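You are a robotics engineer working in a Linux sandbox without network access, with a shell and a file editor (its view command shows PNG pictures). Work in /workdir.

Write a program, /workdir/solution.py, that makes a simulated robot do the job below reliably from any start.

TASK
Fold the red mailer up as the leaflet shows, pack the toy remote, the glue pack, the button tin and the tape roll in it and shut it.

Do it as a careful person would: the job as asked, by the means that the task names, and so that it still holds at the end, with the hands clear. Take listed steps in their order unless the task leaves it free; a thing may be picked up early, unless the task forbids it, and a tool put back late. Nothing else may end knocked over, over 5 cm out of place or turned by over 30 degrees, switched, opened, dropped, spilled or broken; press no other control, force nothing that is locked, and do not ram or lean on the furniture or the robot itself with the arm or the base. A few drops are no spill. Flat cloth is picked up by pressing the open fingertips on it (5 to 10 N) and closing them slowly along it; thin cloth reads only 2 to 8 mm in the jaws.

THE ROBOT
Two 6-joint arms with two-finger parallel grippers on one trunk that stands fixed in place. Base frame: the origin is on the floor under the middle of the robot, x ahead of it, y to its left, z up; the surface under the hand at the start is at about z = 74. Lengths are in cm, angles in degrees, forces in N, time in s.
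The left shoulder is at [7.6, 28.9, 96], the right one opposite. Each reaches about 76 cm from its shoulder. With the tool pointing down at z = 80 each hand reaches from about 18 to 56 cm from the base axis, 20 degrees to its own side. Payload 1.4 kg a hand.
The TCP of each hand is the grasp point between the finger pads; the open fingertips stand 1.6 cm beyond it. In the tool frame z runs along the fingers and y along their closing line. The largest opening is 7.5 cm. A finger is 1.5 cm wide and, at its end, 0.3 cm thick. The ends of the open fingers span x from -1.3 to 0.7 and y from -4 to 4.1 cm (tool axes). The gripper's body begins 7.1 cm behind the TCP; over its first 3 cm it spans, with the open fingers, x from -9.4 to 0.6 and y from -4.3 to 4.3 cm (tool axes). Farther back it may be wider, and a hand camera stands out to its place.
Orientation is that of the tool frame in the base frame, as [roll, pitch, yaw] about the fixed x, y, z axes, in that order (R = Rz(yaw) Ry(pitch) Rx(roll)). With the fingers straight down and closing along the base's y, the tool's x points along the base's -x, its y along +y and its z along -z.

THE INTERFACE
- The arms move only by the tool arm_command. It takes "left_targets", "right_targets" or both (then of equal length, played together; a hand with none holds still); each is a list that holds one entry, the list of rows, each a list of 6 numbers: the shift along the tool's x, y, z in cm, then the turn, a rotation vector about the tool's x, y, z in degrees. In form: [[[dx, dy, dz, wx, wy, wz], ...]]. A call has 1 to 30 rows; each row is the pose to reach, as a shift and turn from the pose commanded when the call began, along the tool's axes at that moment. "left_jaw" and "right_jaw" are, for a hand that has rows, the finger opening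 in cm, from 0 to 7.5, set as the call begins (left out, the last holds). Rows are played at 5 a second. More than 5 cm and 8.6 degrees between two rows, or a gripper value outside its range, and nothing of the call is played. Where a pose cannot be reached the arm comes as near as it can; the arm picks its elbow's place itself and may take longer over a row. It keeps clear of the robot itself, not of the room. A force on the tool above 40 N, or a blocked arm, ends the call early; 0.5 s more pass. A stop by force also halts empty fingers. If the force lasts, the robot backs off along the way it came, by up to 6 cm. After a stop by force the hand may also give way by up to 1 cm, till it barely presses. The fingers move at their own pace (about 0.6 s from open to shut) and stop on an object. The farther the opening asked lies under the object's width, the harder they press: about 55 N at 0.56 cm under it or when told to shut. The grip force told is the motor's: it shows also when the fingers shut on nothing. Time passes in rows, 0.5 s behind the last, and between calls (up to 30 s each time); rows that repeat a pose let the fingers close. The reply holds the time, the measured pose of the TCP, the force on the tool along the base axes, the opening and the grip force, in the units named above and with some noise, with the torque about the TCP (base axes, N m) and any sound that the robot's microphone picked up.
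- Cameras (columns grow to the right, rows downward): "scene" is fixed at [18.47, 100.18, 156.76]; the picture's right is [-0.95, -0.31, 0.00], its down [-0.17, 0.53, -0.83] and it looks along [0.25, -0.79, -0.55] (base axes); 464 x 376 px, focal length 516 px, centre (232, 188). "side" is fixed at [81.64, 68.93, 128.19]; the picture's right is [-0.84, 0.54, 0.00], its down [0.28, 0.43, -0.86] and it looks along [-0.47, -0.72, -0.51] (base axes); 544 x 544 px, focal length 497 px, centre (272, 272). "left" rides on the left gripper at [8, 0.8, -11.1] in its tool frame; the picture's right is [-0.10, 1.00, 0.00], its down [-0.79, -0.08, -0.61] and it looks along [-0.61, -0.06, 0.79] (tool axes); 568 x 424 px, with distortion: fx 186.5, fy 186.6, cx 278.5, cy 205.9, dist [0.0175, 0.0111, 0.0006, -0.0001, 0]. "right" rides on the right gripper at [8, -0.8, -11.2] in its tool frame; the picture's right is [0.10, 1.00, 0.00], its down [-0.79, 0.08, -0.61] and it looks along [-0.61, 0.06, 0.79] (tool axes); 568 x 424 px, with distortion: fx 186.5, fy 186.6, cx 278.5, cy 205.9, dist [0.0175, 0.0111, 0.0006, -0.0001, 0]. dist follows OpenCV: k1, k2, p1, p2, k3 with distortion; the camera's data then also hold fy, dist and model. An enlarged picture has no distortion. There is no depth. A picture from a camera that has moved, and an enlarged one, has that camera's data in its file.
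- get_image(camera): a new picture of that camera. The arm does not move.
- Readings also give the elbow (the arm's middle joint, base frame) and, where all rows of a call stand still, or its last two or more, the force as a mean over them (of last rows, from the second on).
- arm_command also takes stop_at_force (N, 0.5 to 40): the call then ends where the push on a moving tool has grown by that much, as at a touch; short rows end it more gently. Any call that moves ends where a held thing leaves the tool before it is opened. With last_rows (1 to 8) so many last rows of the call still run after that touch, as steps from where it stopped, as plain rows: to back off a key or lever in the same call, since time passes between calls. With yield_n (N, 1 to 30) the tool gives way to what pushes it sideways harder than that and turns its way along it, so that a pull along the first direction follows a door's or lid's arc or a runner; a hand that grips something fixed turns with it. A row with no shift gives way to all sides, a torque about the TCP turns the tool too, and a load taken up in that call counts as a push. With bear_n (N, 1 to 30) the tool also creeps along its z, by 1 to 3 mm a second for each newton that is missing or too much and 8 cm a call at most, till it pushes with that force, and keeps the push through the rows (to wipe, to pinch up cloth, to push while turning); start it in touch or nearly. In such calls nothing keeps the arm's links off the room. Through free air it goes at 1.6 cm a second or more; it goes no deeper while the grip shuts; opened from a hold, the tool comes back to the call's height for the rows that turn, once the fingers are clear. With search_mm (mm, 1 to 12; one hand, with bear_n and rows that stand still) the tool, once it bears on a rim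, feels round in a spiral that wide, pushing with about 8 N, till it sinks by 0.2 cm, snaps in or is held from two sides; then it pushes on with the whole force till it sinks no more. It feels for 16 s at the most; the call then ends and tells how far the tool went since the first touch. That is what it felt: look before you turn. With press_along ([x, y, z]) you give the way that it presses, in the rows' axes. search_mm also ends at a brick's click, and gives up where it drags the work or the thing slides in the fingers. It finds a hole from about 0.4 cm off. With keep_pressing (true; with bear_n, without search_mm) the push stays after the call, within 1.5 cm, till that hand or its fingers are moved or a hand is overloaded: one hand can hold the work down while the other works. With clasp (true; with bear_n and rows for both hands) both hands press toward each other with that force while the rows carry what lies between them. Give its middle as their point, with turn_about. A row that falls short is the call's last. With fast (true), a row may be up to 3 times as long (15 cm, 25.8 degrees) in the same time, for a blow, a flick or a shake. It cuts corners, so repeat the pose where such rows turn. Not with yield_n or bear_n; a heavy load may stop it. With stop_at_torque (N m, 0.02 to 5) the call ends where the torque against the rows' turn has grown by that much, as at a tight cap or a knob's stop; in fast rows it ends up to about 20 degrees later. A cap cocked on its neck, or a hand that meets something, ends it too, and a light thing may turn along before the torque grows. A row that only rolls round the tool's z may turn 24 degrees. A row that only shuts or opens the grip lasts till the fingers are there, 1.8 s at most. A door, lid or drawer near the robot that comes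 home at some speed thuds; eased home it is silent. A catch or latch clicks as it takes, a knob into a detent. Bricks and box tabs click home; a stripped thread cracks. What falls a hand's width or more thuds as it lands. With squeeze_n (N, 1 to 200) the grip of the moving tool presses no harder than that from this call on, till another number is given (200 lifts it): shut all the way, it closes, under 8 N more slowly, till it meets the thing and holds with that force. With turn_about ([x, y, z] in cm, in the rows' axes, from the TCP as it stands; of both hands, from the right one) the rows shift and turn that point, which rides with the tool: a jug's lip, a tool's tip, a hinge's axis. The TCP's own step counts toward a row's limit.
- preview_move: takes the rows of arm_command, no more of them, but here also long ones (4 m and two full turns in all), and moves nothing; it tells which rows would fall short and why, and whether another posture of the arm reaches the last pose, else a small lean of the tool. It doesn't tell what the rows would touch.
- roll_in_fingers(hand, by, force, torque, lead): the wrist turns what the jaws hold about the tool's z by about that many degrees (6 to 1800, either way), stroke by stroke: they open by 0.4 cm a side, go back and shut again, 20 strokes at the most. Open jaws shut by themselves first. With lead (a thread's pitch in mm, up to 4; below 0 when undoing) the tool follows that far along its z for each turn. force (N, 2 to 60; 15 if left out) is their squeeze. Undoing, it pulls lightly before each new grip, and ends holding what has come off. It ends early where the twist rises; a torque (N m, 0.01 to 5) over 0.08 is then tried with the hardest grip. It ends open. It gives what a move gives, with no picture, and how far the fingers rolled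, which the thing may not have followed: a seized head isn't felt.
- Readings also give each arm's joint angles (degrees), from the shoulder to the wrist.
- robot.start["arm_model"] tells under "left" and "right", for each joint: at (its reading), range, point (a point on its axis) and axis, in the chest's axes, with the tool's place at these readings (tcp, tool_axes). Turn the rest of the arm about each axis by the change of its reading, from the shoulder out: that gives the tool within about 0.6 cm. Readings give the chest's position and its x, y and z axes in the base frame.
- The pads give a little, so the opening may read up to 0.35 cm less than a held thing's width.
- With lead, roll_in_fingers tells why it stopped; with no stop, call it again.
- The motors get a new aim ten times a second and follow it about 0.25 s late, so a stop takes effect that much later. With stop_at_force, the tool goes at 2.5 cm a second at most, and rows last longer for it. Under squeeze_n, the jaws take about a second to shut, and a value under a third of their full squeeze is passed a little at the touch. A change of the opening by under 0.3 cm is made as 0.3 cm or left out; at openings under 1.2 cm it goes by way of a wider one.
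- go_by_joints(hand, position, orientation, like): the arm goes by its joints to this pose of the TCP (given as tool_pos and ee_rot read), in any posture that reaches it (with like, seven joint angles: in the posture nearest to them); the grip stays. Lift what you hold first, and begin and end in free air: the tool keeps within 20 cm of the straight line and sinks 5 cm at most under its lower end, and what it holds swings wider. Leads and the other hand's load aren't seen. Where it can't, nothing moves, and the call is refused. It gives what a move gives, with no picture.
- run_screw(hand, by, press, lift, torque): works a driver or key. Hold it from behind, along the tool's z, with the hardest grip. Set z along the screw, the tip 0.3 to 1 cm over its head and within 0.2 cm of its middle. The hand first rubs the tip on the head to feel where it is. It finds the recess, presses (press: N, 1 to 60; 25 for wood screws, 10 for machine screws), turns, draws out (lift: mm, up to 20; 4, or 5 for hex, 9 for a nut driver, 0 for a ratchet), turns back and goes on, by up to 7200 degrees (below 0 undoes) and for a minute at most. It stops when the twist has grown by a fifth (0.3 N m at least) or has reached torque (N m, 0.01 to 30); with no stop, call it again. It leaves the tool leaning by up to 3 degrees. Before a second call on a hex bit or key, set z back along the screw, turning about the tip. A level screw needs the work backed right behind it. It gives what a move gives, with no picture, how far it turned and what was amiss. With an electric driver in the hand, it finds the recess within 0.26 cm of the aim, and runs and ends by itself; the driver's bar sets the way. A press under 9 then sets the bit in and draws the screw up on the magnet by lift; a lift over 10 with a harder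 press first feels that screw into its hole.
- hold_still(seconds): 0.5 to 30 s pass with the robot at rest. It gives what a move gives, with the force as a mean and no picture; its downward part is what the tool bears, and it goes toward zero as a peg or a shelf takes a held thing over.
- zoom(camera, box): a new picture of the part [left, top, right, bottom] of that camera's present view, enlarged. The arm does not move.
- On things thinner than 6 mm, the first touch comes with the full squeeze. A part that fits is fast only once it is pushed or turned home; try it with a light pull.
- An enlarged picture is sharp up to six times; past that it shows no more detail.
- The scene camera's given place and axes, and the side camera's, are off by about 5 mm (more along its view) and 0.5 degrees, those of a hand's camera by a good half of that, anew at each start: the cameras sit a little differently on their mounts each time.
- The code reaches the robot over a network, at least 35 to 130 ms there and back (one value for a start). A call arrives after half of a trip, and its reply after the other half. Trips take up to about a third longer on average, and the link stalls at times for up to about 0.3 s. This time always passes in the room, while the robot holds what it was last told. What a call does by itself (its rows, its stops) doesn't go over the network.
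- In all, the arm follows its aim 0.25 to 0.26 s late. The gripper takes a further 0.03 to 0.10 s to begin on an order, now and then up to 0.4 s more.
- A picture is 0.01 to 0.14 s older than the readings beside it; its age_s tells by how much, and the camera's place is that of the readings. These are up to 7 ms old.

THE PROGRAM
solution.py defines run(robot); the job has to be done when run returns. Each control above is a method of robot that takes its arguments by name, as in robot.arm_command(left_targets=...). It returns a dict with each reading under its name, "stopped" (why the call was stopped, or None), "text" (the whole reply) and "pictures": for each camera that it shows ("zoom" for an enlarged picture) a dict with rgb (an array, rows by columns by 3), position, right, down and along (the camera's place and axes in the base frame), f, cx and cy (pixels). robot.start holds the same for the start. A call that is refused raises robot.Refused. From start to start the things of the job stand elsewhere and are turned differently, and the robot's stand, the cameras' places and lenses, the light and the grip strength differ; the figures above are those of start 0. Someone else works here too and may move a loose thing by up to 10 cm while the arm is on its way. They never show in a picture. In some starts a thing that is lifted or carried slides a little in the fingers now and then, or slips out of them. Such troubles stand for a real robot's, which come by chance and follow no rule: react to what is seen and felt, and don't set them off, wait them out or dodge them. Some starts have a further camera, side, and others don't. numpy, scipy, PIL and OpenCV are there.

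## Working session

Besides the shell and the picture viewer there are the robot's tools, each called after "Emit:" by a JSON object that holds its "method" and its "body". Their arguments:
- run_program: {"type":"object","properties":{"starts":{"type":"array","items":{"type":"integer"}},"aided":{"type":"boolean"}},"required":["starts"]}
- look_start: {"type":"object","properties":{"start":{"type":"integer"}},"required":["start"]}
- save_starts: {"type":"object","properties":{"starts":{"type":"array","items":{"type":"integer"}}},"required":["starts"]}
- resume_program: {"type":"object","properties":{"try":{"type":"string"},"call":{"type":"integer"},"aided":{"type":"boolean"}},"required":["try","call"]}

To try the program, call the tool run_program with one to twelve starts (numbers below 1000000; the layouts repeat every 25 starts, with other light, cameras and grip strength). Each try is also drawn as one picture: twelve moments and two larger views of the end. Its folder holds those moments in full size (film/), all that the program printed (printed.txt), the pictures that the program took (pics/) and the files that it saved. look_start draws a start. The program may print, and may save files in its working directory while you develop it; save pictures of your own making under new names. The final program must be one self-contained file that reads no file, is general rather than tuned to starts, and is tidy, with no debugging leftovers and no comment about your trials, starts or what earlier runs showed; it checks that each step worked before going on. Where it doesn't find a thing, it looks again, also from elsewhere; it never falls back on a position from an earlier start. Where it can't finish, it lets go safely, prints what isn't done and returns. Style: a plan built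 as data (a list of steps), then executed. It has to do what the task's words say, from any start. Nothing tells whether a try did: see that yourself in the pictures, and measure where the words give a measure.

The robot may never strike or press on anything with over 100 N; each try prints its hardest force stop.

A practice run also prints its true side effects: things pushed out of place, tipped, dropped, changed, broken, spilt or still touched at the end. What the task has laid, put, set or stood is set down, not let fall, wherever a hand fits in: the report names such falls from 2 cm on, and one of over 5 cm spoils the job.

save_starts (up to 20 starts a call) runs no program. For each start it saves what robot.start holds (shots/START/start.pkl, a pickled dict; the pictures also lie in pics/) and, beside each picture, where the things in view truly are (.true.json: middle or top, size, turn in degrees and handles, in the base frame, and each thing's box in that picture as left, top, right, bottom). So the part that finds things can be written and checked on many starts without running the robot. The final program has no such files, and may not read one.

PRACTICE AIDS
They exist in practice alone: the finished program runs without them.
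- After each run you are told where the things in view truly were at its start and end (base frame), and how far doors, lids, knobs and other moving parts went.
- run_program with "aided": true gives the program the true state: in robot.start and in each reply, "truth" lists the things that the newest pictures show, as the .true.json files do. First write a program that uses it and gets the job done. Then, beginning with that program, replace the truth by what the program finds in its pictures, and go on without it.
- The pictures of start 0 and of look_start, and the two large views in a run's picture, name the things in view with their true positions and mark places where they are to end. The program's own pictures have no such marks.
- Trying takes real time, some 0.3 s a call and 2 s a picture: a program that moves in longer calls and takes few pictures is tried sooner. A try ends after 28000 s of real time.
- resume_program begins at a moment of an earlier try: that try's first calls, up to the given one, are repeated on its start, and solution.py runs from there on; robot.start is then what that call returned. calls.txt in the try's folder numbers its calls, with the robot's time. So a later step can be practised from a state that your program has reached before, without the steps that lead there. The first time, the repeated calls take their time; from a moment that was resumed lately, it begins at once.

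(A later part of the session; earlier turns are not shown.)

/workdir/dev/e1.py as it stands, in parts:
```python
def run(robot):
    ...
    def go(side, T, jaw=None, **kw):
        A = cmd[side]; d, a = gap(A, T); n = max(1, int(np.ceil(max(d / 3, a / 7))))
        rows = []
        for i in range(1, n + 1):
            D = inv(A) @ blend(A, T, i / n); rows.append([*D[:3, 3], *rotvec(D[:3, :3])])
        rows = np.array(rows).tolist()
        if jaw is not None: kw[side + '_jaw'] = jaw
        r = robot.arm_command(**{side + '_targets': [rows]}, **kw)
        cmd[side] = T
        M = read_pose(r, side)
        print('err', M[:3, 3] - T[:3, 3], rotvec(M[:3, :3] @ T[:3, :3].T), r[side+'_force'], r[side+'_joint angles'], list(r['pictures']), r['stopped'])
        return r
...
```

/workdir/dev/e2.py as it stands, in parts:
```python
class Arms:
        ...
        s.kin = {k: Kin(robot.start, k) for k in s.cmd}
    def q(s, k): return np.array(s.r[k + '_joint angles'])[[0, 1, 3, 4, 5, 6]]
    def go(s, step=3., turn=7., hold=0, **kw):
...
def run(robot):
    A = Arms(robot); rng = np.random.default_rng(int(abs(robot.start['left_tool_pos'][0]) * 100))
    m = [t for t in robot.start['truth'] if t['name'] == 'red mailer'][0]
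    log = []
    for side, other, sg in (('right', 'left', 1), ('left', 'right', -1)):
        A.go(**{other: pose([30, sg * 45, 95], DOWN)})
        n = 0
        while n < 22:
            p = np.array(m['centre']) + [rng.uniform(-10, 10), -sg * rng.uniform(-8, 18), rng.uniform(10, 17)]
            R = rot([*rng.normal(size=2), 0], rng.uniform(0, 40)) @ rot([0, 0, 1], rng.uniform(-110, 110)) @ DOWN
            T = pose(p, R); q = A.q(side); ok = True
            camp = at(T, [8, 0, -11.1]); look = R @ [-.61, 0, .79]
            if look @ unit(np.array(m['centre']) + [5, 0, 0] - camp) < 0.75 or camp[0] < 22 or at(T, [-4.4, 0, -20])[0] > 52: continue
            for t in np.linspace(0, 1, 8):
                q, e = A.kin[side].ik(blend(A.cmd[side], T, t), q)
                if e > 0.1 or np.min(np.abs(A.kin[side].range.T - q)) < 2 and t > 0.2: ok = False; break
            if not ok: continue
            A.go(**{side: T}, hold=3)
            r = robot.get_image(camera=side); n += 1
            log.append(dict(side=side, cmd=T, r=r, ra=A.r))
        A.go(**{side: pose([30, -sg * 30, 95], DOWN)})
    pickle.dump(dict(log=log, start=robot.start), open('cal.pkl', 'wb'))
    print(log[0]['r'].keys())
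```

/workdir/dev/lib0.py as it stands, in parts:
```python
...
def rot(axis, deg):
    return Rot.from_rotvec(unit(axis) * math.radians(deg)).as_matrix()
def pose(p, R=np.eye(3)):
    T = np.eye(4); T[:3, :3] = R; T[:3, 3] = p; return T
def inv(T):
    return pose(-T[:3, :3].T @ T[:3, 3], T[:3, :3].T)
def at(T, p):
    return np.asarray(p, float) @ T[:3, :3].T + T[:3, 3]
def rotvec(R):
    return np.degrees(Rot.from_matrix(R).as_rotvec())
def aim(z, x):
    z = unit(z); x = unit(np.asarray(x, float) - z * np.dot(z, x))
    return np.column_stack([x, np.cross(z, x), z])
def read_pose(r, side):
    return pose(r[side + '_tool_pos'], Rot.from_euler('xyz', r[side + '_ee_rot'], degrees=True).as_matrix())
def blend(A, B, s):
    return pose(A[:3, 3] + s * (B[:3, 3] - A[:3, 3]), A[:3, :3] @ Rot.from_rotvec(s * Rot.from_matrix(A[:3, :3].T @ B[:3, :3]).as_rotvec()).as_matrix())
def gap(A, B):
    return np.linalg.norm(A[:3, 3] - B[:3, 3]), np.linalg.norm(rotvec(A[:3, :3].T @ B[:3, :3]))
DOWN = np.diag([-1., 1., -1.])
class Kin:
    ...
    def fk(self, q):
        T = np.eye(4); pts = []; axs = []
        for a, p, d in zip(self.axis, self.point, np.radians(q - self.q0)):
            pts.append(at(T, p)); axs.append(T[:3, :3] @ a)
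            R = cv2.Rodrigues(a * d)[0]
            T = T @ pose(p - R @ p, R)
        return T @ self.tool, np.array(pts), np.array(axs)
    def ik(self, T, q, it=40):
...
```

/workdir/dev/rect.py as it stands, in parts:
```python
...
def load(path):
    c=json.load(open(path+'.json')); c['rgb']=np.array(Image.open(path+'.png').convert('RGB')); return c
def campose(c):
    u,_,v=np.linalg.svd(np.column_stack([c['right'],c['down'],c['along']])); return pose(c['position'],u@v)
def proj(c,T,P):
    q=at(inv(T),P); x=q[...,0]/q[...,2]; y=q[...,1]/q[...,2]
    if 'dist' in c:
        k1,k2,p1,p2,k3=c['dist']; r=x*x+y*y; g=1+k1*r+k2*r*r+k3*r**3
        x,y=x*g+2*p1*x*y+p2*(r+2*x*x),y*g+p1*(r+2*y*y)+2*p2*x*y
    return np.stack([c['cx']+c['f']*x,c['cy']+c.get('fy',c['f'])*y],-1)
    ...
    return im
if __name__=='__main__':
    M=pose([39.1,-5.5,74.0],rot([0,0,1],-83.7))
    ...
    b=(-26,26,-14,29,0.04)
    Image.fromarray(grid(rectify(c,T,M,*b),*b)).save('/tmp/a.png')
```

```bash
cd /workdir/dev; cat > calfit.py <<'EOF'
from rect import *
from scipy.optimize import least_squares
import sys
HALF=[(0,-10.1),(0.55,-10.25),(0.92,-10.6),(1.06,-11.15),(10.48,-11.15),(10.48,-11.0),(12.9,-10.8),(15.35,-9.4),(15.35,-5.95),(15.05,-5.55),None,(15.3,-5.5),(16.6,-5.5),(16.6,-5.13),(22.7,-4.8),(22.7,-3.9),None,(22.7,-1.6),(22.7,1.6),None,(22.7,3.9),(22.7,4.8),(16.6,5.13),(16.6,5.5),(15.3,5.5),None,(15.05,5.55),(15.35,5.95),(15.35,9.4),(12.9,10.8),(10.48,11.0),None,(10.6,11.5),(11.6,12.1),(12.6,13.05),(13.6,14.35),(14.5,15.8),(14.5,19.2),(9.68,20.85),(9.68,21.6),(9.2,21.6),(9.2,24.7),(8.95,25.7),(8.2,26.48),(7.2,26.75),(0,26.75)]
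def samples(step=0.5):
    P=[];N=[];I=[]
    for i,(a,b) in enumerate(zip(HALF,HALF[1:])):
        if a is None or b is None: continue
        a=np.array(a);b=np.array(b);L=np.linalg.norm(b-a)
        if L<0.9: continue
        n=max(1,int((L-0.4)/step)); d=(b-a)/L
        for t in (np.arange(n)+.5)/n:
            p=a+d*(0.2+t*(L-0.4))
            for s in (1,-1): P.append([s*p[0],p[1],0.3]);N.append([s*d[1],-d[0],0]);I.append(i)
    return np.array(P),np.array(N),np.array(I)
def redness(rgb):
    f=rgb.astype(np.float32); return f[...,0]-1.5*f[...,1]+0.5*f[...,2]
def redmask(rgb):
    f=cv2.GaussianBlur(rgb,(0,0),1).astype(np.float32); return redness(f)>0.33*f[...,0]+3
def delta(x): return pose(x[:3],cv2.Rodrigues(np.radians(x[3:6]))[0])
def edges(c,T,P,N,rng,red,rel):
    a=proj(c,T,P); tg=proj(c,T,P+0.05*np.cross([0,0,1],N))-a; tg/=np.linalg.norm(tg,axis=1,keepdims=True)
    n=np.stack([tg[:,1],-tg[:,0]],1); n*=np.sign(np.sum(n*(proj(c,T,P+0.05*N)-a),1))[:,None]
    s=np.arange(-rng-4,rng+4.01,0.5); px=(a[:,None]+s[None,:,None]*n[:,None]-0.5).astype(np.float32)
    v=cv2.remap(red,px[...,0],px[...,1],cv2.INTER_LINEAR,borderValue=np.nan); w=cv2.remap(rel,px[...,0],px[...,1],cv2.INTER_LINEAR,borderValue=np.nan)
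    g=v[:,6:-10]-v[:,10:-6]; ins=w[:,2:-14]; out=w[:,14:-2]; ss=s[8:-8]
    sc=np.nan_to_num(g*((ins>0.35)&(out<0.3)))*np.exp(-0.5*(ss/rng)**2)
    k=np.clip(sc.argmax(1),1,len(ss)-2); i=np.arange(len(P)); ok=(sc[i,k]>8)&(at(inv(T),P)[:,2]>2)
    d=np.nan_to_num(0.5*(g[i,k-1]-g[i,k+1])/np.minimum(g[i,k-1]-2*g[i,k]+g[i,k+1],-1e-3)).clip(-1,1)
    return ok,a+(ss[k]+0.5*d)[:,None]*n,n
def fit(c,M,tool):
    P,N,I=samples(); P=at(M,P); N=N@M[:3,:3].T
    f=cv2.GaussianBlur(c['rgb'].astype(np.float32),(0,0),0.7); red=redness(f); rel=red/(f[...,0]+10)
    C=inv(tool)@campose(c); x=np.zeros(6)
    mask=redmask(c['rgb']); edge=cv2.Canny(mask.astype(np.uint8)*255,50,150)>0; D=cv2.distanceTransform((~edge).astype(np.uint8),cv2.DIST_L2,3)
    best=1e9
    for rx in np.arange(-6,6.1,2):
        for ry in np.arange(-6,6.1,2):
            for rz in (-4,0,4):
                y=np.array([0,0,0,rx,ry,rz]); a=proj(c,tool@delta(y)@C,P[::2]).clip(-5,1000).astype(np.float32)
                e=np.minimum(cv2.remap(D,a[:,None,0],a[:,None,1],cv2.INTER_LINEAR,borderValue=6),8).mean()
                if e<best: best,x=e,y
    for rng in (14,10,7,5,3,3):
        ok,e,n=edges(c,tool@delta(x)@C,P,N,rng,red,rel)
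        res=lambda x: np.r_[np.sum((proj(c,tool@delta(x)@C,P[ok])-e[ok])*n[ok],1),x[:3]*rng/6,x[3:]*rng/40]
        x=least_squares(res,x,loss='cauchy',f_scale=rng/6).x
    r=res(x)[:-6]
    return tool@delta(x),tool@delta(x)@C,ok,r,I
if __name__=='__main__':
    d=pickle.load(open(sys.argv[1]+'/cal.pkl','rb'))
    th={t['name']:t for t in d['start']['truth']}
    a=np.array(th['red mailer right inner wall']['centre'])-th['red mailer left inner wall']['centre'] if 'red mailer left inner wall' in th and 'red mailer right inner wall' in th else None
    yaw=np.degrees(np.arctan2(a[1],a[0])) if a is not None else th['red mailer']['yaw']
    M=pose([*th['red mailer']['centre'][:2],74.0],rot([0,0,1],yaw)); out=[]; ims=[]; RES={}
    for L in d['log']:
        s=L['side']; c=L['r']['pictures'][s]; rd=read_pose(L['ra'],s)
        C0=inv(read_pose(d['start'],s))@campose(d['start']['pictures'][s]); tool=campose(c)@inv(C0)
        T,C,ok,r,I=fit(c,M,tool); q=np.array(L['ra'][s+'_joint angles'])[[0,1,3,4,5,6]]
        print(s[0],q,'cmd',tool[:3,3]-L['cmd'][:3,3],'true',T[:3,3]-tool[:3,3],rotvec(T[:3,:3]@tool[:3,:3].T),(np.abs(r)<1).sum(),'%.2f'%np.median(np.abs(r)))
        out.append(dict(side=s,q=q,tool=tool,T=T,cmd=L['cmd'],n=(np.abs(r)<1).sum(),F=L['ra'][s+'_force']))
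        P,N,_=samples(); im=c['rgb'].copy()
        for p,o in zip(proj(c,C,at(M,P)),ok): cv2.circle(im,(int(np.clip(p[0],-9,999)),int(np.clip(p[1],-9,999))),1,(0,255,0) if o else (0,0,255),-1)
        ims.append(im)
        sc=np.linalg.norm(proj(c,C,at(M,P+0.05*N))-proj(c,C,at(M,P)),axis=1)[ok]/0.05
        for i,rr,k in zip(I[ok],r,sc):
            if abs(rr)<2: RES.setdefault(i,[]).append(-rr/k)
    print({int(i):round(float(np.median(v)),2) for i,v in sorted(RES.items())})
    pickle.dump(dict(out=out,start=d['start']),open(sys.argv[1]+'/calfit.pkl','wb'))
    Image.fromarray(np.vstack([np.hstack(ims[i:i+9:3]) for i in (0,22)])).save('/tmp/a.png')
EOF
python3 calfit.py ../runs/006_start9
```

```text
r [37.3 44.4 72.6 46.1 66.1 37.9] cmd [-0.42 -0.64  0.05] true [ 0.29 -0.07 -0.55] [-1.22 -2.63  2.01] 146 0.13
r [ 22.3  49.9  49.   83.3  67.7 -60.3] cmd [-0.16  0.38  0.2 ] true [ 0.13  0.57 -0.15] [-0.22 -1.67  2.78] 207 0.14
r [23.5 45.  71.9 62.8 88.7 23.4] cmd [ 0.16 -0.08 -0.63] true [ 0.15  0.04 -0.15] [-0.94 -0.78  2.74] 154 0.12
r [35.9 44.8 77.7 35.1 88.5 98.6] cmd [-0.17  0.27  0.07] true [-0.06 -0.19 -0.46] [-2.22 -1.59  2.16] 113 0.14
r [45.2 47.2 52.1 79.  93.  26.4] cmd [-0.13 -0.02  0.59] true [ 0.29  0.17 -0.3 ] [-1.05 -1.38  2.66] 194 0.11
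r [ 41.4  21.4 109.1  20.5  77.6 -12.8] cmd [-0.3  -0.05 -0.78] true [ 0.18  0.35 -0.22] [-1.63 -2.3   2.06] 166 0.15
r [49.4 50.8 58.2 64.5 93.  94.7] cmd [ 0.25 -0.37  0.65] true [ 0.21 -0.27 -0.42] [-1.65 -1.65  2.62] 190 0.11
r [ 27.   52.4  57.2  81.2  63.5 -25.8] cmd [0.01 0.17 0.46] true [ 0.26  0.46 -0.33] [ 0.23 -2.16  2.78] 178 0.19
r [37.3 41.3 76.1 67.7 93.3 89.1] cmd [-0.17 -0.11 -0.26] true [ 0.13  0.03 -0.22] [-1.01 -1.    2.75] 113 0.09
r [ 25.3  47.8  61.4  82.3  69.  -59.9] cmd [-0.    0.11  0.58] true [ 0.27  0.61 -0.21] [ 0.25 -1.78  2.88] 191 0.16
r [44.3 55.4 50.5 84.7 94.5 24.8] cmd [-0.02  0.08  0.51] true [-0.39 -0.65 -0.94] [ 2.06 -5.61  3.59] 109 0.43
r [44.  51.2 57.7 49.5 72.8 13.4] cmd [-0.46  0.08 -1.52] true [ 0.08  0.11 -0.59] [-1.25 -2.45  2.22] 98 0.12
r [ 40.6  54.   54.8  53.9 105.8  97.8] cmd [-0.61  0.75  0.83] true [-0.26  0.11 -0.27] [-2.35 -0.84  2.57] 125 0.11
r [43.  56.7 48.2 58.3 73.5 30.5] cmd [ 0.15 -0.2   0.69] true [ 0.41 -0.16 -0.45] [-1.11 -2.28  2.19] 130 0.13
r [ 41.3  17.6 119.1  16.7  74.9  -2. ] cmd [-0.61  0.22 -0.63] true [ 0.22  0.32 -0.21] [-1.4  -2.3   2.18] 176 0.12
r [33.4 23.8 95.  55.7 93.9 82.6] cmd [-0.44  0.33  0.36] true [-0.18  0.17 -0.23] [-1.5  -1.18  3.  ] 150 0.11
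r [ 55.3  52.   55.5  63.7 123.3  38.4] cmd [-0.15  0.23  0.55] true [ 0.27  0.02 -0.04] [-2.34 -0.7   2.17] 163 0.13
r [35.3 45.  67.3 69.  86.3 73.9] cmd [-0.27  0.02 -1.08] true [-0.06  0.02 -0.41] [-1.21 -1.3   3.14] 158 0.12
r [36.8 32.  87.9 54.8 95.4 81.2] cmd [-0.01  0.05 -0.53] true [ 0.04 -0.08 -0.29] [-1.64 -1.02  2.66] 152 0.11
r [ 53.8  16.2 114.3  15.4 104.8 -55.3] cmd [ 0.15 -0.24 -0.72] true [ 0.11  0.34 -0.04] [-2.43 -1.69  1.82] 144 0.09
r [ 41.8  19.8 101.9  40.7  92.4 -14.7] cmd [-0.18 -0.21  0.2 ] true [0.19 0.38 0.02] [-1.56 -1.56  2.71] 188 0.11
r [33.3 53.1 53.5 68.8 86.2 81.3] cmd [-0.16  0.4   0.59] true [-0.16  0.05 -0.29] [-1.46 -1.47  3.  ] 149 0.15
l [15.9 25.1 93.6 54.8 81.7 49.9] cmd [-0.51  0.44  0.06] true [-0.09 -0.07 -0.24] [ 0.07 -0.35  2.3 ] 163 0.11
l [ 40.5  55.5  50.1  77.6 101.5  61.5] cmd [-0.32 -0.22  0.45] true [-0.04 -0.04 -0.57] [-0.33 -1.02  2.17] 189 0.17
l [ 27.4  26.  100.4  45.8  90.2  97.9] cmd [-0.32 -0.03 -0.84] true [ 0.03 -0.09 -0.32] [-0.22 -0.56  1.95] 143 0.17
l [ 5.9 29.8 85.2 49.7 65.7 -5.8] cmd [-0.11 -0.21  0.38] true [-0.31 -0.19 -0.2 ] [-0.05  0.22  1.87] 165 0.11
l [ 31.5  29.6  92.7  49.4  96.4 -21.2] cmd [ 0.07 -0.47  0.67] true [-0.18  0.18 -0.35] [-0.15 -0.74  2.4 ] 183 0.11
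l [36.2 38.3 78.4 64.8 86.  48.9] cmd [0.3  0.46 0.36] true [ 0.06  0.11 -0.54] [ 0.33 -0.89  2.38] 157 0.17
l [16.1 39.2 76.9 60.8 74.2 54.1] cmd [-0.51  0.54  0.37] true [-0.08 -0.12 -0.23] [ 0.23 -0.1   2.12] 155 0.15
l [ 24.3  10.  116.9  27.4  70.4 -21.8] cmd [ 0.23  0.36 -0.47] true [-0.15  0.16 -0.34] [0.13 0.25 2.22] 183 0.10
l [19.8 28.5 93.  61.9 98.5 11.9] cmd [-0.33 -0.32  0.29] true [-0.17 -0.2  -0.39] [-0.09 -1.23  2.15] 170 0.11
l [ 33.8  12.1 110.8  46.1 104.8  75.9] cmd [ 0.04  0.02 -0.38] true [ 0.03  0.04 -0.47] [-0.76 -0.81  2.11] 163 0.09
l [  5.6  34.4  77.8  63.6  64.  -35.9] cmd [-0.16 -0.11  0.32] true [-0.32 -0.11 -0.24] [0.34 0.12 1.86] 202 0.12
l [ 37.2  20.7 110.9  34.9  90.2  61.7] cmd [-0.12  0.02 -0.24] true [ 0.05  0.08 -0.43] [-0.27 -0.3   2.2 ] 192 0.10
l [40.  44.8 61.2 78.  95.2  5.5] cmd [-0.26 -0.05  0.38] true [-0.07  0.11 -0.59] [ 0.06 -1.2   2.54] 195 0.12
l [ 24.5  14.7 106.3  59.8  91.1  93.2] cmd [-0.14  0.04 -0.36] true [ 0.06 -0.15 -0.33] [-0.18 -0.73  2.03] 128 0.10
l [ 38.1  24.6 100.1  46.9  89.9 111.3] cmd [-0.69  0.68  0.1 ] true [ 0.19  0.2  -0.36] [-0.37 -0.61  2.17] 171 0.14
l [43.8 33.6 86.7 45.  80.7 18.3] cmd [0.02 0.39 0.16] true [ 0.    0.28 -0.54] [ 0.43 -0.24  2.33] 145 0.09
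l [ 31.1  27.4  88.9  60.  100.  -11.4] cmd [ 0.19 -0.55 -0.64] true [-0.3  -0.03 -0.47] [-0.08 -0.92  2.18] 187 0.09
l [32.8 57.8 57.2 83.7 72.8 43.4] cmd [0.22 0.49 0.47] true [ 0.09  0.12 -0.6 ] [ 0.8  -0.96  2.14] 129 0.17
l [29.1 31.5 98.4 39.  89.5 91.6] cmd [-0.43 -0.09 -0.72] true [-0.01 -0.07 -0.34] [-0.39 -0.35  1.89] 148 0.14
l [ 22.   45.2  79.6  45.  111.3 -28.5] cmd [-0.31 -0.64 -1.09] true [-0.3   0.04 -0.39] [-0.51 -1.17  2.07] 130 0.11
l [ 44.4  32.2  86.   61.7  81.4 -31.4] cmd [-0.28  0.28 -1.11] true [-0.07  0.28 -0.52] [ 0.97 -0.86  2.31] 113 0.08
l [38.  30.5 84.2 52.7 99.5 75.1] cmd [-0.73  0.04 -1.02] true [-0.14 -0.11 -0.47] [-0.62 -0.41  1.84] 175 0.10
{3: -0.0, 5: -0.03, 6: -0.01, 7: 0.01, 11: 0.03, 13: 0.02, 17: 0.05, 21: -0.01, 23: 0.0, 27: 0.02, 28: -0.02, 29: -0.05, 32: -0.07, 33: -0.02, 34: -0.0, 35: -0.01, 36: -0.0, 37: 0.03, 40: -0.02, 41: -0.04, 42: -0.05, 43: -0.03, 44: -0.01}
```

View /tmp/a.png

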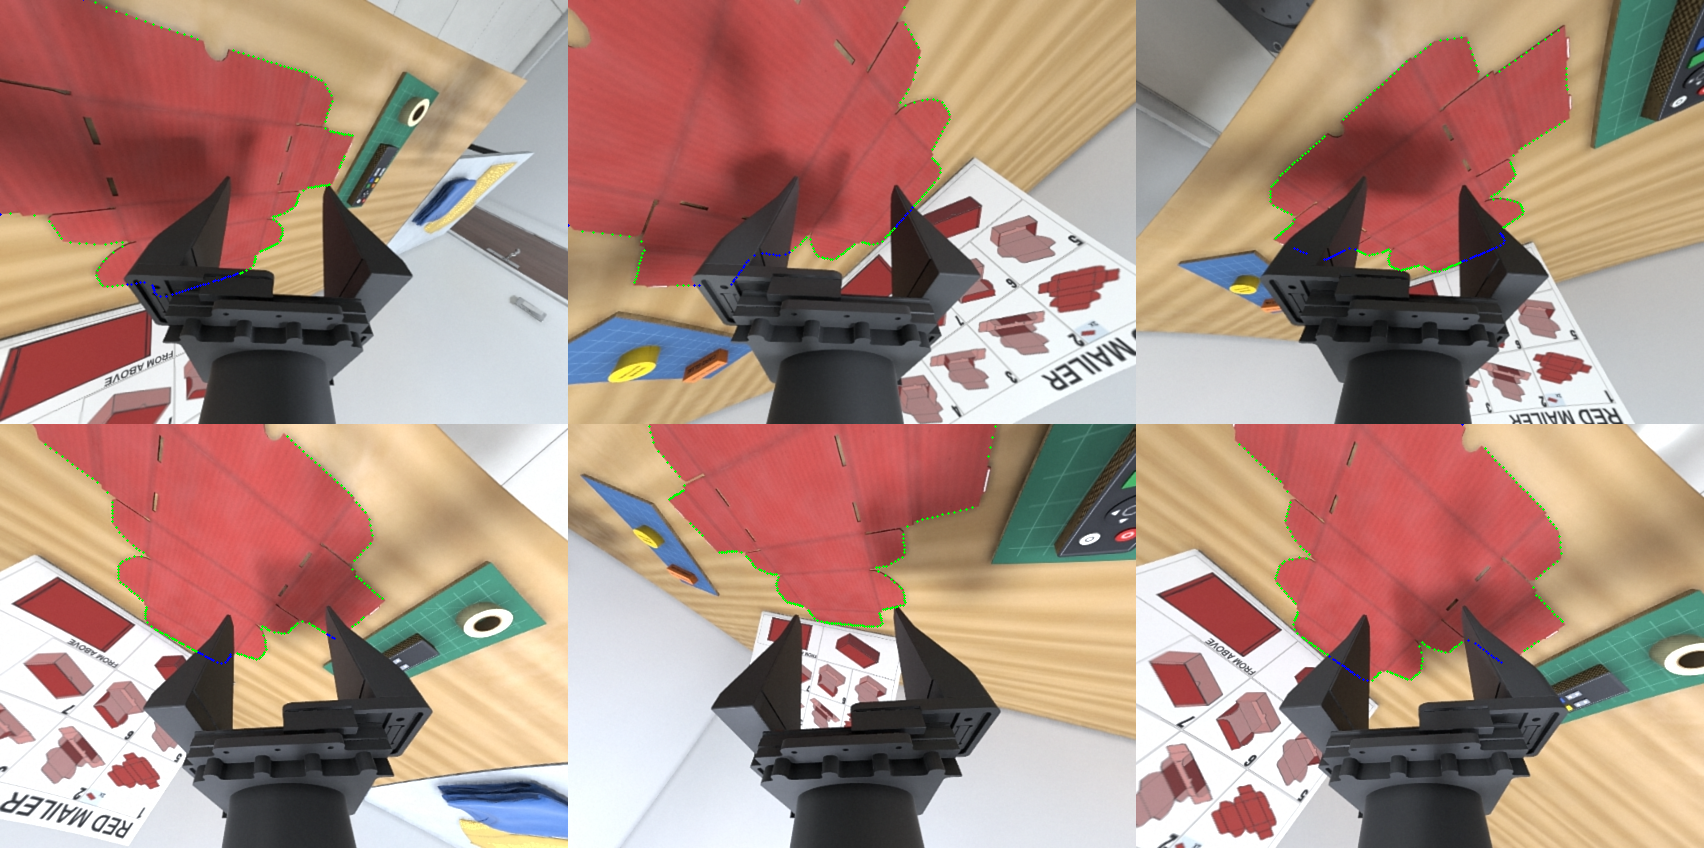

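```bash
cd /workdir/dev; cat > calmodel.py <<'EOF'
from calfit import *
d=pickle.load(open(sys.argv[1]+'/calfit.pkl','rb'))
for side in ('right','left'):
    K=Kin(d['start'],side); D=[o for o in d['out'] if o['side']==side and o['n']>=111]
    def lev(q):
        F,p,a=K.fk(q); m=[(0.5*(p[1]+p[2]),1.2,1),(0.5*(p[2]+p[3]),0.9,2),(p[4],0.8,3),(at(F,[-4.4,0,-9]),0.7,5)]
        return np.array([sum(w*9.8*np.cross(c-p[j],[0,0,-1])@a[j]/100 for c,w,l in m if l>=j) for j in range(6)])
    print('fk vs read',np.abs([K.fk(o['q'])[0][:3,3]-o['tool'][:3,3] for o in D]).max(0))
    for name,mask in (('off',[1]*6+[0]*6+[0]*6+[0]*6),('off+mount',[1]*6+[0]*6+[1]*6+[0]*6),('off+flex+mount',[1]*6+[1]*6+[1]*6+[0]*6),('all',[1]*24)):
        mask=np.array(mask)
        def pred(x,o):
            x=x*mask; q=o['q']; T=K.fk(q+x[:6]+x[6:12]*lev(q))[0]@inv(K.fk(q)[0])@o['tool']
            return pose([42,0,74])@delta(x[18:24])@pose([-42,0,-74])@T@delta(x[12:18])
        def res(x,pr=1):
            r=[]
            for o in D:
                T=pred(x,o); r.append(np.r_[T[:3,3]-o['T'][:3,3],0.25*rotvec(T[:3,:3]@o['T'][:3,:3].T)])
            return np.r_[np.ravel(r),x*0.02]
        s=least_squares(res,np.zeros(24),loss='soft_l1',f_scale=0.1); r=res(s.x)[:-24].reshape(-1,6); r[:,3:]*=4
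        print(side,name,'rms',r.std(0),'\n   off',s.x[:6],'flex',s.x[6:12],'mount',s.x[12:18],'base',s.x[18:])
    print('torque',lev(D[0]['q']))
    for o in D[:0]: print(o['q'],K.ik(o['cmd'],o['q'])[0]-o['q'])
    print('joint lag', np.abs([K.ik(o['cmd'],o['q'])[0]-o['q'] for o in D]).mean(0), np.mean([K.ik(o['cmd'],o['q'])[0]-o['q'] for o in D],0))
EOF
python3 calmodel.py ../runs/006_start9
```

```text
fk vs read [0.07 0.09 0.07]
right off rms [0.17 0.25 0.1  0.39 0.19 0.2 ] 
   off [ 0.67  0.46 -0.33 -0.3   1.54 -2.35] flex [0. 0. 0. 0. 0. 0.] mount [0. 0. 0. 0. 0. 0.] base [0. 0. 0. 0. 0. 0.]
right off+mount rms [0.14 0.18 0.09 0.34 0.2  0.2 ] 
   off [ 0.7   0.32 -0.01 -0.38  1.25 -1.42] flex [-0.  0.  0. -0.  0.  0.] mount [-0.26 -0.03  0.02  0.18 -0.43 -0.94] base [0. 0. 0. 0. 0. 0.]
right off+flex+mount rms [0.16 0.15 0.07 0.21 0.23 0.19] 
   off [ 0.73  0.23 -2.81 -0.24  1.32 -1.44] flex [-0.   -0.01  0.5   0.46 -0.09 -0.02] mount [-0.24 -0.04  0.25  0.16 -0.38 -0.88] base [0. 0. 0. 0. 0. 0.]
right all rms [0.08 0.12 0.05 0.13 0.11 0.17] 
   off [ 0.03 -0.67  0.61  0.14  0.8  -1.54] flex [-0.    0.09 -0.06  0.74  0.84  0.01] mount [-0.25 -0.12  0.04 -0.09 -0.28 -1.52] base [ 0.44  0.74  0.21  0.21 -1.28 -0.21]
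torque [ 0.   10.87  5.44  0.75  0.2  -0.  ]
joint lag [0.37 1.15 0.82 0.57 0.65 0.72] [-0.27  0.24 -0.29  0.06 -0.15  0.66]
fk vs read [0.1  0.13 0.07]
left off rms [0.11 0.14 0.12 0.28 0.18 0.19] 
   off [ 0.06 -0.51  1.76 -1.76  0.44  2.23] flex [0. 0. 0. 0. 0. 0.] mount [0. 0. 0. 0. 0. 0.] base [0. 0. 0. 0. 0. 0.]
left off+mount rms [0.1  0.13 0.12 0.26 0.17 0.19] 
   off [ 0.   -0.45  1.63 -1.77  0.45  1.1 ] flex [-0.  0. -0.  0.  0. -0.] mount [ 0.12 -0.07  0.01 -0.07  0.08 -1.07] base [0. 0. 0. 0. 0. 0.]
left off+flex+mount rms [0.09 0.13 0.11 0.25 0.13 0.19] 
   off [ 0.01 -1.61  0.79 -1.55  0.42  1.1 ] flex [-0.    0.1   0.13  0.55  1.12 -0.  ] mount [ 0.12 -0.06  0.28 -0.1   0.07 -1.07] base [0. 0. 0. 0. 0. 0.]
left all rms [0.08 0.08 0.04 0.2  0.14 0.16] 
   off [-0.19 -1.12  1.56 -0.46 -0.25  1.31] flex [-0.    0.14 -0.1   0.69  2.42 -0.01] mount [ 0.11 -0.03  0.21 -0.1   0.17 -0.85] base [ 0.78 -0.21  0.45 -0.16 -1.83 -0.09]
torque [0.   8.44 5.15 0.49 0.07 0.  ]
joint lag [0.37 1.13 0.71 0.56 0.87 0.79] [-0.3  -0.09 -0.07 -0.22 -0.46  0.53]
```

```bash
cd /workdir/dev; cat > kp.py <<'EOF'
from calfit import *
d=pickle.load(open(sys.argv[1]+'/cal.pkl','rb'))
for side in ('right','left'):
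    K=Kin(d['start'],side); S=read_pose(d['start'],side); off=S@inv(pose(S[:3,3],DOWN)); E=[];Tq=[];Dq=[]; qp=None
    for L in d['log']:
        if L['side']!=side: continue
        r=L['ra']; q=np.array(r[side+'_joint angles'])[[0,1,3,4,5,6]]
        qm=K.ik(read_pose(r,side),q)[0]; qc=K.ik(off@L['cmd'],q)[0]
        F,p,a=K.fk(qm); tq=np.cross(a,(F[:3,3]-p)/100)@np.array(r[side+'_force'])+a@np.array(r[side+'_moment'])
        E.append(qc-qm);Tq.append(tq); Dq.append(q-qp if qp is not None else q*0); qp=q
    E=np.array(E);Tq=np.array(Tq);Dq=np.array(Dq)
    for j in range(6):
        k=np.polyfit(np.radians(E[:,j]),Tq[:,j],1); print(side,j,'kp',k,'res %.3f'%np.std(Tq[:,j]-np.polyval(k,np.radians(E[:,j]))),'lag',np.sort(E[:,j]).round(1))
EOF
python3 kp.py ../runs/006_start9
```

```text
right 0 kp [-24.46   0.06] res 0.473 lag [-0.6 -0.5 -0.4 -0.4 -0.4 -0.4 -0.4 -0.3 -0.3 -0.2 -0.2  0.1  0.2  0.2  0.3  0.3  0.3  0.3  0.4  0.4  0.5  0.6]
right 1 kp [30.96  0.45] res 0.403 lag [-2.3 -1.8 -1.6 -1.5 -1.4 -1.3 -1.3 -0.3 -0.   0.4  0.6  1.   1.   1.1  1.1  1.1  1.1  1.1  1.3  1.3  1.5  1.6]
right 2 kp [-116.87    0.47] res 1.035 lag [-1.4 -1.4 -1.2 -1.1 -0.9 -0.8 -0.7 -0.7 -0.6 -0.5 -0.5 -0.4 -0.4  0.6  0.6  0.7  0.7  0.8  0.8  0.9  0.9  1.2]
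right 3 kp [120.63   0.68] res 1.066 lag [-0.9 -0.8 -0.8 -0.7 -0.7 -0.6 -0.6 -0.5 -0.4 -0.3  0.2  0.2  0.3  0.3  0.4  0.4  0.4  0.6  0.6  0.7  0.8  0.9]
right 4 kp [-0.09  0.01] res 0.118 lag [-0.9 -0.8 -0.7 -0.7 -0.7 -0.7 -0.6 -0.6 -0.5 -0.5 -0.5  0.4  0.6  0.6  0.6  0.6  0.6  0.7  0.8  0.9  0.9  1. ]
right 5 kp [-7.95 -0.05] res 0.243 lag [-0.9 -0.8 -0.7 -0.7 -0.5 -0.5 -0.5 -0.5 -0.4 -0.3  0.4  0.4  0.6  0.6  0.6  0.7  0.7  0.8  0.8  0.8  0.9  0.9]
left 0 kp [-51.82   0.23] res 0.444 lag [-0.5 -0.5 -0.4 -0.4 -0.4 -0.3 -0.1 -0.1 -0.1 -0.  -0.   0.   0.1  0.1  0.2  0.2  0.3  0.3  0.3  0.4  0.5  0.5]
left 1 kp [21.57  0.39] res 0.599 lag [-1.8 -1.7 -1.6 -1.6 -1.4 -1.3 -1.3 -1.1 -0.4 -0.3  0.6  0.7  0.9  1.   1.   1.1  1.1  1.1  1.2  1.2  1.2  1.4]
left 2 kp [-113.9     0.23] res 0.753 lag [-1.5 -1.2 -1.  -1.  -1.  -1.  -0.8 -0.7 -0.7 -0.5 -0.1 -0.1  0.1  0.2  0.5  0.6  0.6  0.7  0.7  0.9  1.1  1.3]
left 3 kp [48.22  0.46] res 1.184 lag [-1.  -0.9 -0.8 -0.8 -0.8 -0.7 -0.5 -0.5 -0.5 -0.3 -0.3 -0.1  0.1  0.2  0.2  0.3  0.3  0.4  0.5  0.6  0.8  0.9]
left 4 kp [-3.46 -0.03] res 0.177 lag [-1.1 -1.1 -1.  -1.  -1.  -0.9 -0.8 -0.8 -0.8 -0.7 -0.7 -0.6  0.6  0.7  0.7  0.7  0.8  0.9  0.9  0.9  0.9  1. ]
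left 5 kp [-5.73 -0.01] res 0.166 lag [-0.8 -0.7 -0.7 -0.7 -0.7 -0.7 -0.7 -0.6 -0.5  0.5  0.7  0.7  0.7  0.7  0.7  0.8  0.8  0.8  0.8  0.9  0.9  1. ]
```

```bash
cd /workdir/dev; cat > core.py <<'EOF'
def delta(x): return pose(x[:3], cv2.Rodrigues(np.radians(np.asarray(x[3:6], float)))[0])
def campose(c):
    u, _, v = np.linalg.svd(np.column_stack([c['right'], c['down'], c['along']])); return pose(c['position'], u @ v)
def proj(c, T, P):
    q = at(inv(T), P); x = q[..., 0] / q[..., 2]; y = q[..., 1] / q[..., 2]
    if 'dist' in c:
        k1, k2, p1, p2, k3 = c['dist']; r = x * x + y * y; g = 1 + k1 * r + k2 * r * r + k3 * r ** 3
        x, y = x * g + 2 * p1 * x * y + p2 * (r + 2 * x * x), y * g + p1 * (r + 2 * y * y) + 2 * p2 * x * y
    return np.stack([c['cx'] + c['f'] * x, c['cy'] + c.get('fy', c['f']) * y], -1)
PLAY = np.array([0.35, 1.25, 0.8, 0.55, 0.7, 0.7])
class Arm(Kin):
    def __init__(s, start, side):
        Kin.__init__(s, start, side); s.side = side; s.x = np.zeros(24)
        s.cmd = read_pose(start, side); s.see(start); s.qd = s.q.copy(); s.goal = s.cmd.copy(); s.fr = np.zeros(6); s.jaw = 7.5
        s.cam = inv(s.cmd) @ campose(start['pictures'][side]) if side in start['pictures'] else None
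    def see(s, r):
        s.q = np.array(r[s.side + '_joint angles'])[[0, 1, 3, 4, 5, 6]]; s.read = read_pose(r, s.side)
        s.force = np.array(r[s.side + '_force']); s.width = r[s.side + '_gripper_width']
    def err(s, q, x=None):
        x = s.x if x is None else x
        F, p, a = s.fk(q); m = [(0.5 * (p[1] + p[2]), 1.2, 1), (0.5 * (p[2] + p[3]), 0.9, 2), (p[4], 0.8, 3), (at(F, [-4.4, 0, -9]), 0.7, 5)]
        tq = np.array([sum(w * 9.8 * np.cross(c - p[j], [0, 0, -1]) @ a[j] / 100 for c, w, l in m if l >= j) for j in range(6)])
        return pose([42, 0, 74]) @ delta(x[18:24]) @ pose([-42, 0, -74]) @ s.fk(q + x[:6] + x[6:12] * tq)[0] @ inv(F)
    def now(s): return s.err(s.q) @ s.read
    def solve(s, T, q):
        q, e = s.ik(inv(s.err(q)) @ T, q)
        return s.ik(inv(s.err(q)) @ T, q)
class Rig:
    def __init__(s, robot):
        s.robot = robot; s.r = robot.start; s.calls = 0; s.fixed = {k: {a: b for a, b in c.items() if a != 'rgb'} for k, c in s.r['pictures'].items() if k in ('scene', 'side')}
        s.arm = {k: Arm(robot.start, k) for k in ('left', 'right')}
    def call(s, name, **kw):
        r = getattr(s.robot, name)(**kw); s.calls += 1
        if 'left_tool_pos' in r:
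            s.r = r
            for a in s.arm.values(): a.see(r)
        return r
    def go(s, step=3., turn=7., hold=1, comp=1., **kw):
        paths = {k: kw.pop(k) for k in ('left', 'right') if k in kw}
        paths = {k: [s.arm[k].goal] + (list(v) if isinstance(v, list) else [v]) for k, v in paths.items()}
        L = max(len(v) for v in paths.values())
        for v in paths.values(): v += [v[-1]] * (L - len(v))
        dense = {k: [] for k in paths}
        for i in range(L - 1):
            n = max(1, max(int(np.ceil(max(g[0] / step, g[1] / turn) - 1e-6)) for g in [gap(v[i], v[i + 1]) for v in paths.values()]))
            for k, v in paths.items(): dense[k] += [blend(v[i], v[i + 1], (j + 1) / n) for j in range(n)]
        for k, v in dense.items():
            a = s.arm[k]; out = []; prev = a.cmd; worst = 0
            for T in v:
                q, e = a.solve(T, a.qd); worst = max(worst, e)
                a.fr = np.clip(a.fr + (q - a.qd) / 0.15, -1, 1); a.qd = q
                out.append(a.fk(np.clip(q + comp * PLAY * a.fr, a.range[:, 0] + 2.5, a.range[:, 1] - 2.5))[0])
            if worst > 0.3: print('  IK', k, 'short by %.1f' % worst, a.qd)
            a.goal = v[-1]; dense[k] = out + [out[-1]] * hold
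        return s.play(dense, **kw)
    def play(s, dense, **kw):
        N = len(next(iter(dense.values()))); rows = {k: [] for k in dense}
        for i in range(N):
            prev = {k: (v[i - 1] if i else s.arm[k].cmd) for k, v in dense.items()}
            n = max(1, max(int(np.ceil(max(g[0] / 4.8, g[1] / 8.4))) for g in [gap(prev[k], v[i]) for k, v in dense.items()]))
            for k, v in dense.items(): rows[k] += [blend(prev[k], v[i], (j + 1) / n) for j in range(n)]
        N = len(next(iter(rows.values())))
        for a in range(0, N, 30):
            args = dict(kw)
            for k, v in rows.items():
                args[k + '_targets'] = [[[float(x) for x in (*D[:3, 3], *rotvec(D[:3, :3]))] for D in (inv(s.arm[k].cmd) @ T for T in v[a:a + 30])]]
            r = s.call('arm_command', **args)
            for k, v in rows.items(): s.arm[k].cmd = v[a:a + 30][-1]
            for line in r['text'].split('\n'):
                key = line.split(':')[0]
                if not (key.startswith(('left_', 'right_', 'chest')) or key == 't' or 'joints allow' in key): print('  !!', line)
            if r['stopped']: print('  STOPPED', r['stopped']); break
        return r
EOF
cat > dbg.py <<'EOF'
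SHORT = lambda n: ''.join(w[0] for w in n.split()[2:]).upper()
ANG = {}
def snap(G, name, p, size=34, cam='scene'):
    c = G.fixed[cam]; T = campose(c); u, v = proj(c, T, np.array(p)); h = size * c['f'] / at(inv(T), p)[2] / 2
    W, H = 2 * c['cx'], 2 * c['cy']
    r = G.call('zoom', camera=cam, box=[int(max(0, u - h)), int(max(0, v - h * H / W)), int(min(W, u + h)), int(min(H, v + h * H / W))])
    Image.fromarray(r['pictures']['zoom']['rgb']).save('s%03d_%s.png' % (G.calls, name)); tell(r, name); return r
def tell(r, name=''):
    t = r.get('truth') or []
    m = [x for x in t if x['name'] == 'red mailer']
    print('  [%s]' % name, ' '.join('%s=%.0f' % (SHORT(x['name']), x['now']) for x in t if 'now' in x and abs(x['now']) >= 0.5), [(x['centre'], x['yaw'], x['tilt']) for x in m])
def where(G, M, *sides, tip=(0, 0, 1.6)):
    for k in sides:
        a = G.arm[k]; T = a.now()
        print('   %s tip' % k[0], at(inv(M) @ T, tip), 'goal', at(inv(M) @ a.goal, tip), 'F', M[:3, :3].T @ a.force, 'w', a.width, 'q', a.q.round(0))
def tipat(M, p, z, x, tip=(0, 0, 1.6)):
    R = aim(z, x); return M @ pose(np.array(p, float) - R @ np.array(tip), R)
def truthM(start):
    th = {t['name']: t for t in start['truth']}; m = th['red mailer']
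    return pose([*m['centre'][:2], 74.0], rot([0, 0, 1], m['yaw']))
EOF
cat >> calmodel.py <<'EOF'
    pickle.dump(s.x,open(sys.argv[1]+'/x_%s.pkl'%side,'wb'))
EOF
python3 calmodel.py ../runs/006_start9 >/dev/null
cat > exp.py <<'EOF'
def run(robot):
    G = Rig(robot); M = truthM(robot.start)
    for k, a in G.arm.items():
        a.x = pickle.load(open('/workdir/runs/006_start9/x_%s.pkl' % k, 'rb')); a.goal = a.now()
    L = lambda z, v=1: tipat(M, [-8, v, z], [0, 0, -1], [0, -1, 0])
    s, c = math.sin(math.radians(30)), math.cos(math.radians(30))
    def R(v, z): return tipat(M, [7, v, z], [0, s, -c], [-1, 0, 0])
    G.go(left=L(8), right=R(-13, 8), left_jaw=0, right_jaw=0); where(G, M, 'left', 'right')
    for z in (3, 1.5, 0.8, 0.3, -0.3, -1, -1.7):
        G.go(left=L(z), step=1); where(G, M, 'left')
    for z in (3, 1.5, 0.8, 0.3, 0.0, -0.3):
        G.go(right=R(-12.5, z), step=1); where(G, M, 'right')
    for v in (-12, -11.5, -11, -10.5, -10):
        G.go(right=R(v, -0.1), step=0.5); where(G, M, 'right')
    snap(G, 'touch', at(M, [0, -6, 3]), cam='side')
    for a in (10, 20, 30, 45, 60, 75, 90):
        r = 4.7; G.go(right=R(-5.4 - r * math.cos(math.radians(a)), 0.15 + r * math.sin(math.radians(a))), step=0.5); where(G, M, 'right')
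        if a in (20, 45, 90): snap(G, 'a%d' % a, at(M, [0, -6, 3]), cam='side')
    G.go(right=[R(-9, 7), R(-12, 10)]); where(G, M, 'right')
    snap(G, 'free', at(M, [0, -6, 3]), cam='side')
EOF
cat > mk.sh <<'EOF'
#!/bin/bash
cd /workdir/dev; cat lib0.py core.py dbg.py ${1:-exp.py} > ../solution.py; python3 -c "import ast;ast.parse(open('/workdir/solution.py').read())"
EOF
chmod +x mk.sh; ./mk.sh
```

```text
(no output)
```

Emit:
{"method": "run_program", "body": {"starts": [9], "aided": true}}

```text
start 9: the program ran to its end; ended at 34 s after 32 calls; force stops 0; side effects: mailer is still touched; picture: runs/007_start9/film.png
truly, at the start (base frame, cm): red mailer middle [42.2, 4.6, 74.1], turned -92.0 degrees; toy remote middle [46.3, 36.3, 75.7], turned -5.0 degrees; red mailer inside top [42.6, 4.6, 74.3], turned -92.0 degrees; glue pack middle [49.2, -38.2, 75.8], turned -130.0 degrees; button tin middle [39.8, -32.4, 75.8], turned -122.0 degrees; tape roll middle [33.4, 37.8, 75.7], turned 83.0 degrees; red mailer right front ear middle [33.6, -8.0, 74.1], turned to -0.0 degrees (shut 90.0, open 0.0); red mailer right wall top middle [41.7, -12.4, 74.1], turned to 0.0 degrees (shut 90.0, open 0.0); red mailer right outer wall middle [41.8, -9.2, 74.1], turned to -0.0 degrees (shut 90.0, open 0.0); red mailer right inner wall middle [41.5, -15.6, 74.1], turned to 0.0 degrees (shut 90.0, open 0.0); red mailer left front ear middle [34.5, 17.7, 74.1], turned to -0.0 degrees (shut 90.0, open 0.0); red mailer front wall middle [34.0, 4.9, 74.1], turned to -0.0 degrees (shut 90.0, open 0.0); red mailer right back ear middle [50.0, -8.6, 74.1], turned to 0.0 degrees (shut 90.0, open 0.0); red mailer left outer wall middle [42.7,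 18.3, 74.1], turned to -0.0 degrees (shut 90.0, open 0.0); red mailer left wall top middle [42.8, 21.6, 74.1], turned to 0.0 degrees (shut 90.0, open 0.0); red mailer left inner wall middle [42.9, 24.7, 74.1], turned to 0.0 degrees (shut 90.0, open 0.0)
truly, at the end (base frame, cm): red mailer middle [42.2, 4.6, 74.1], turned -92.0 degrees; toy remote middle [46.3, 36.3, 75.7], turned -5.0 degrees; red mailer inside top [42.6, 4.6, 74.3], turned -92.0 degrees; glue pack middle [49.2, -38.2, 75.8], turned -130.0 degrees; button tin middle [39.8, -32.4, 75.8], turned -122.0 degrees; tape roll middle [33.4, 37.8, 75.7], turned 83.0 degrees; red mailer left outer wall middle [42.7, 18.3, 74.1], turned to 0.0 degrees (shut 90.0, open 0.0); red mailer left back ear middle [50.8, 17.2, 74.1], turned to 0.0 degrees (shut 90.0, open 0.0); red mailer left wall top middle [42.8, 21.6, 74.1], turned to -0.0 degrees (shut 90.0, open 0.0); red mailer left front ear middle [34.5, 17.7, 74.1], turned to 0.0 degrees (shut 90.0, open 0.0); red mailer back wall middle [50.6, 4.3, 74.1], turned to 0.0 degrees (shut 90.0, open 0.0); red mailer front wall middle [34.0, 4.9, 74.1], turned to 0.0 degrees (shut 90.0, open 0.0); red mailer left inner wall middle [42.9, 24.7, 74.1], turned to -0.0 degrees (shut 90.0, open 0.0); red mailer left lid wing middle [59.1, 15.8, 74.1], turned to 0.0 degrees (shut 90.0, open 0.0); red mailer lid middle [58.7, 4.0, 74.1], turned to -0.0 degrees (shut 90.0, open 0.0); red mailer right front ear middle [33.6, -8.0, 74.2], turned to -0.0 degrees (shut 90.0, open 0.0)
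truly, parts that move: red mailer right front ear turns from 90 (shut) to 0 (open) degrees: -0 at the start, -0 to -0 on the way, -0 at the end; red mailer right wall top turns from 90 (shut) to 0 (open) degrees: 0 at the start, 0 to 0 on the way, 0 at the end; red mailer right outer wall turns from 90 (shut) to 0 (open) degrees: -0 at the start, -0 to -0 on the way, -0 at the end; red mailer right inner wall turns from 90 (shut) to 0 (open) degrees: 0 at the start, 0 to 0 on the way, 0 at the end; red mailer left front ear turns from 90 (shut) to 0 (open) degrees: -0 at the start, -0 to -0 on the way, 0 at the end; red mailer front wall turns from 90 (shut) to 0 (open) degrees: -0 at the start, -0 to -0 on the way, 0 at the end; red mailer right back ear turns from 90 (shut) to 0 (open) degrees: 0 at the start, 0 to 0 on the way, 0 at the end; red mailer left outer wall turns from 90 (shut) to 0 (open) degrees: -0 at the start, -0 to -0 on the way, 0 at the end
.78 -2.1   1.  ] w 0.0 q [ 57.  13. 138.  13. 114. 115.]
  IK right short by 7.6 [ 55.97  26.62 139.67  -3.46 113.45 118.  ]
   r tip [  8.42 -13.6    4.46] goal [  7.  -11.5  -0.1] F [ 3.76 -1.77  1.5 ] w 0.0 q [ 56.  14. 137.  13. 114. 115.]
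  IK right short by 7.3 [ 55.15  26.99 139.07  -3.59 113.22 118.  ]
   r tip [  8.24 -12.91   4.59] goal [  7.  -11.   -0.1] F [ 2.58 -2.31  1.2 ] w 0.0 q [ 55.  15. 136.  12. 114. 115.]
  IK right short by 7.1 [ 54.34  27.36 138.46  -3.69 112.99 118.  ]
   r tip [  8.05 -12.36   4.6 ] goal [  7.  -10.5  -0.1] F [ 3.19 -2.49  0.5 ] w 0.0 q [ 54.  15. 136.  12. 113. 115.]
  IK right short by 6.9 [ 53.55  27.73 137.82  -3.77 112.76 118.  ]
   r tip [  8.1  -11.84   4.68] goal [  7.  -10.   -0.1] F [ 4.13 -3.66  1.9 ] w 0.0 q [ 54.  16. 135.  12. 113. 115.]
  [touch]  [([42.2, 4.6, 74.1], -92.0, 0)]
  IK right short by 6.9 [ 53.56  25.29 137.65  -1.14 112.76 118.  ]
   r tip [  7.74 -11.63   5.98] goal [  7.   -10.03   0.97] F [ 0.31 -0.29 -2.7 ] w 0.0 q [ 54.  14. 134.  14. 113. 115.]
  IK right short by 6.8 [ 53.2   23.73 137.15   0.8  112.65 118.  ]
   r tip [  7.69 -11.46   6.79] goal [ 7.   -9.82  1.76] F [-0.21  0.29 -2.3 ] w 0.0 q [ 53.  12. 133.  16. 113. 115.]
  [a20]  [([42.2, 4.6, 74.1], -92.0, 0)]
  IK right short by 6.7 [ 52.64  22.44 136.42   2.58 112.49 118.  ]
   r tip [  7.57 -11.08   7.59] goal [ 7.   -9.47  2.5 ] F [-0.99 -0.33 -3.6 ] w 0.0 q [ 53.  12. 132.  18. 113. 115.]
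  IK right short by 6.5 [ 51.48  21.14 135.     4.85 112.13 118.  ]
   r tip [  7.57 -10.32   8.58] goal [ 7.   -8.72  3.47] F [-0.11  0.2  -3.8 ] w 0.0 q [ 52.  11. 130.  20. 113. 115.]
  [a45]  [([42.2, 4.6, 74.1], -92.0, 0)]
  IK right short by 6.2 [ 50.02  20.63 133.27   6.5  111.67 118.  ]
   r tip [ 7.48 -9.24  9.42] goal [ 7.   -7.75  4.22] F [ 0.03 -0.8  -3.  ] w 0.0 q [ 50.  11. 128.  21. 112. 115.]
  IK right short by 5.7 [ 48.41  20.92 131.36   7.48 111.15 118.  ]
   r tip [ 7.71 -8.29  9.59] goal [ 7.   -6.62  4.69] F [ 2.73 -3.81 -0.8 ] w 0.0 q [ 49.  12. 127.  22. 112. 115.]
  IK right short by 5.3 [ 46.76  21.92 129.42   7.78 110.6  118.  ]
   r tip [ 7.61 -6.95  9.73] goal [ 7.   -5.4   4.85] F [ 3.85 -4.17 -0.3 ] w 0.0 q [ 47.  13. 124.  22. 111. 115.]
  [a90]  [([42.2, 4.6, 74.1], -92.0, 0)]
  IK right short by 7.7 [ 56.47   6.44 133.5   23.29 113.59 118.  ]
   r tip [  8.34 -13.97  14.59] goal [  7. -12.  10.] F [-1.65  1.44 -0.6 ] w 0.0 q [ 57.  -0. 126.  38. 114. 115.]
  [free]  [([42.2, 4.6, 74.1], -92.0, 0)]
```

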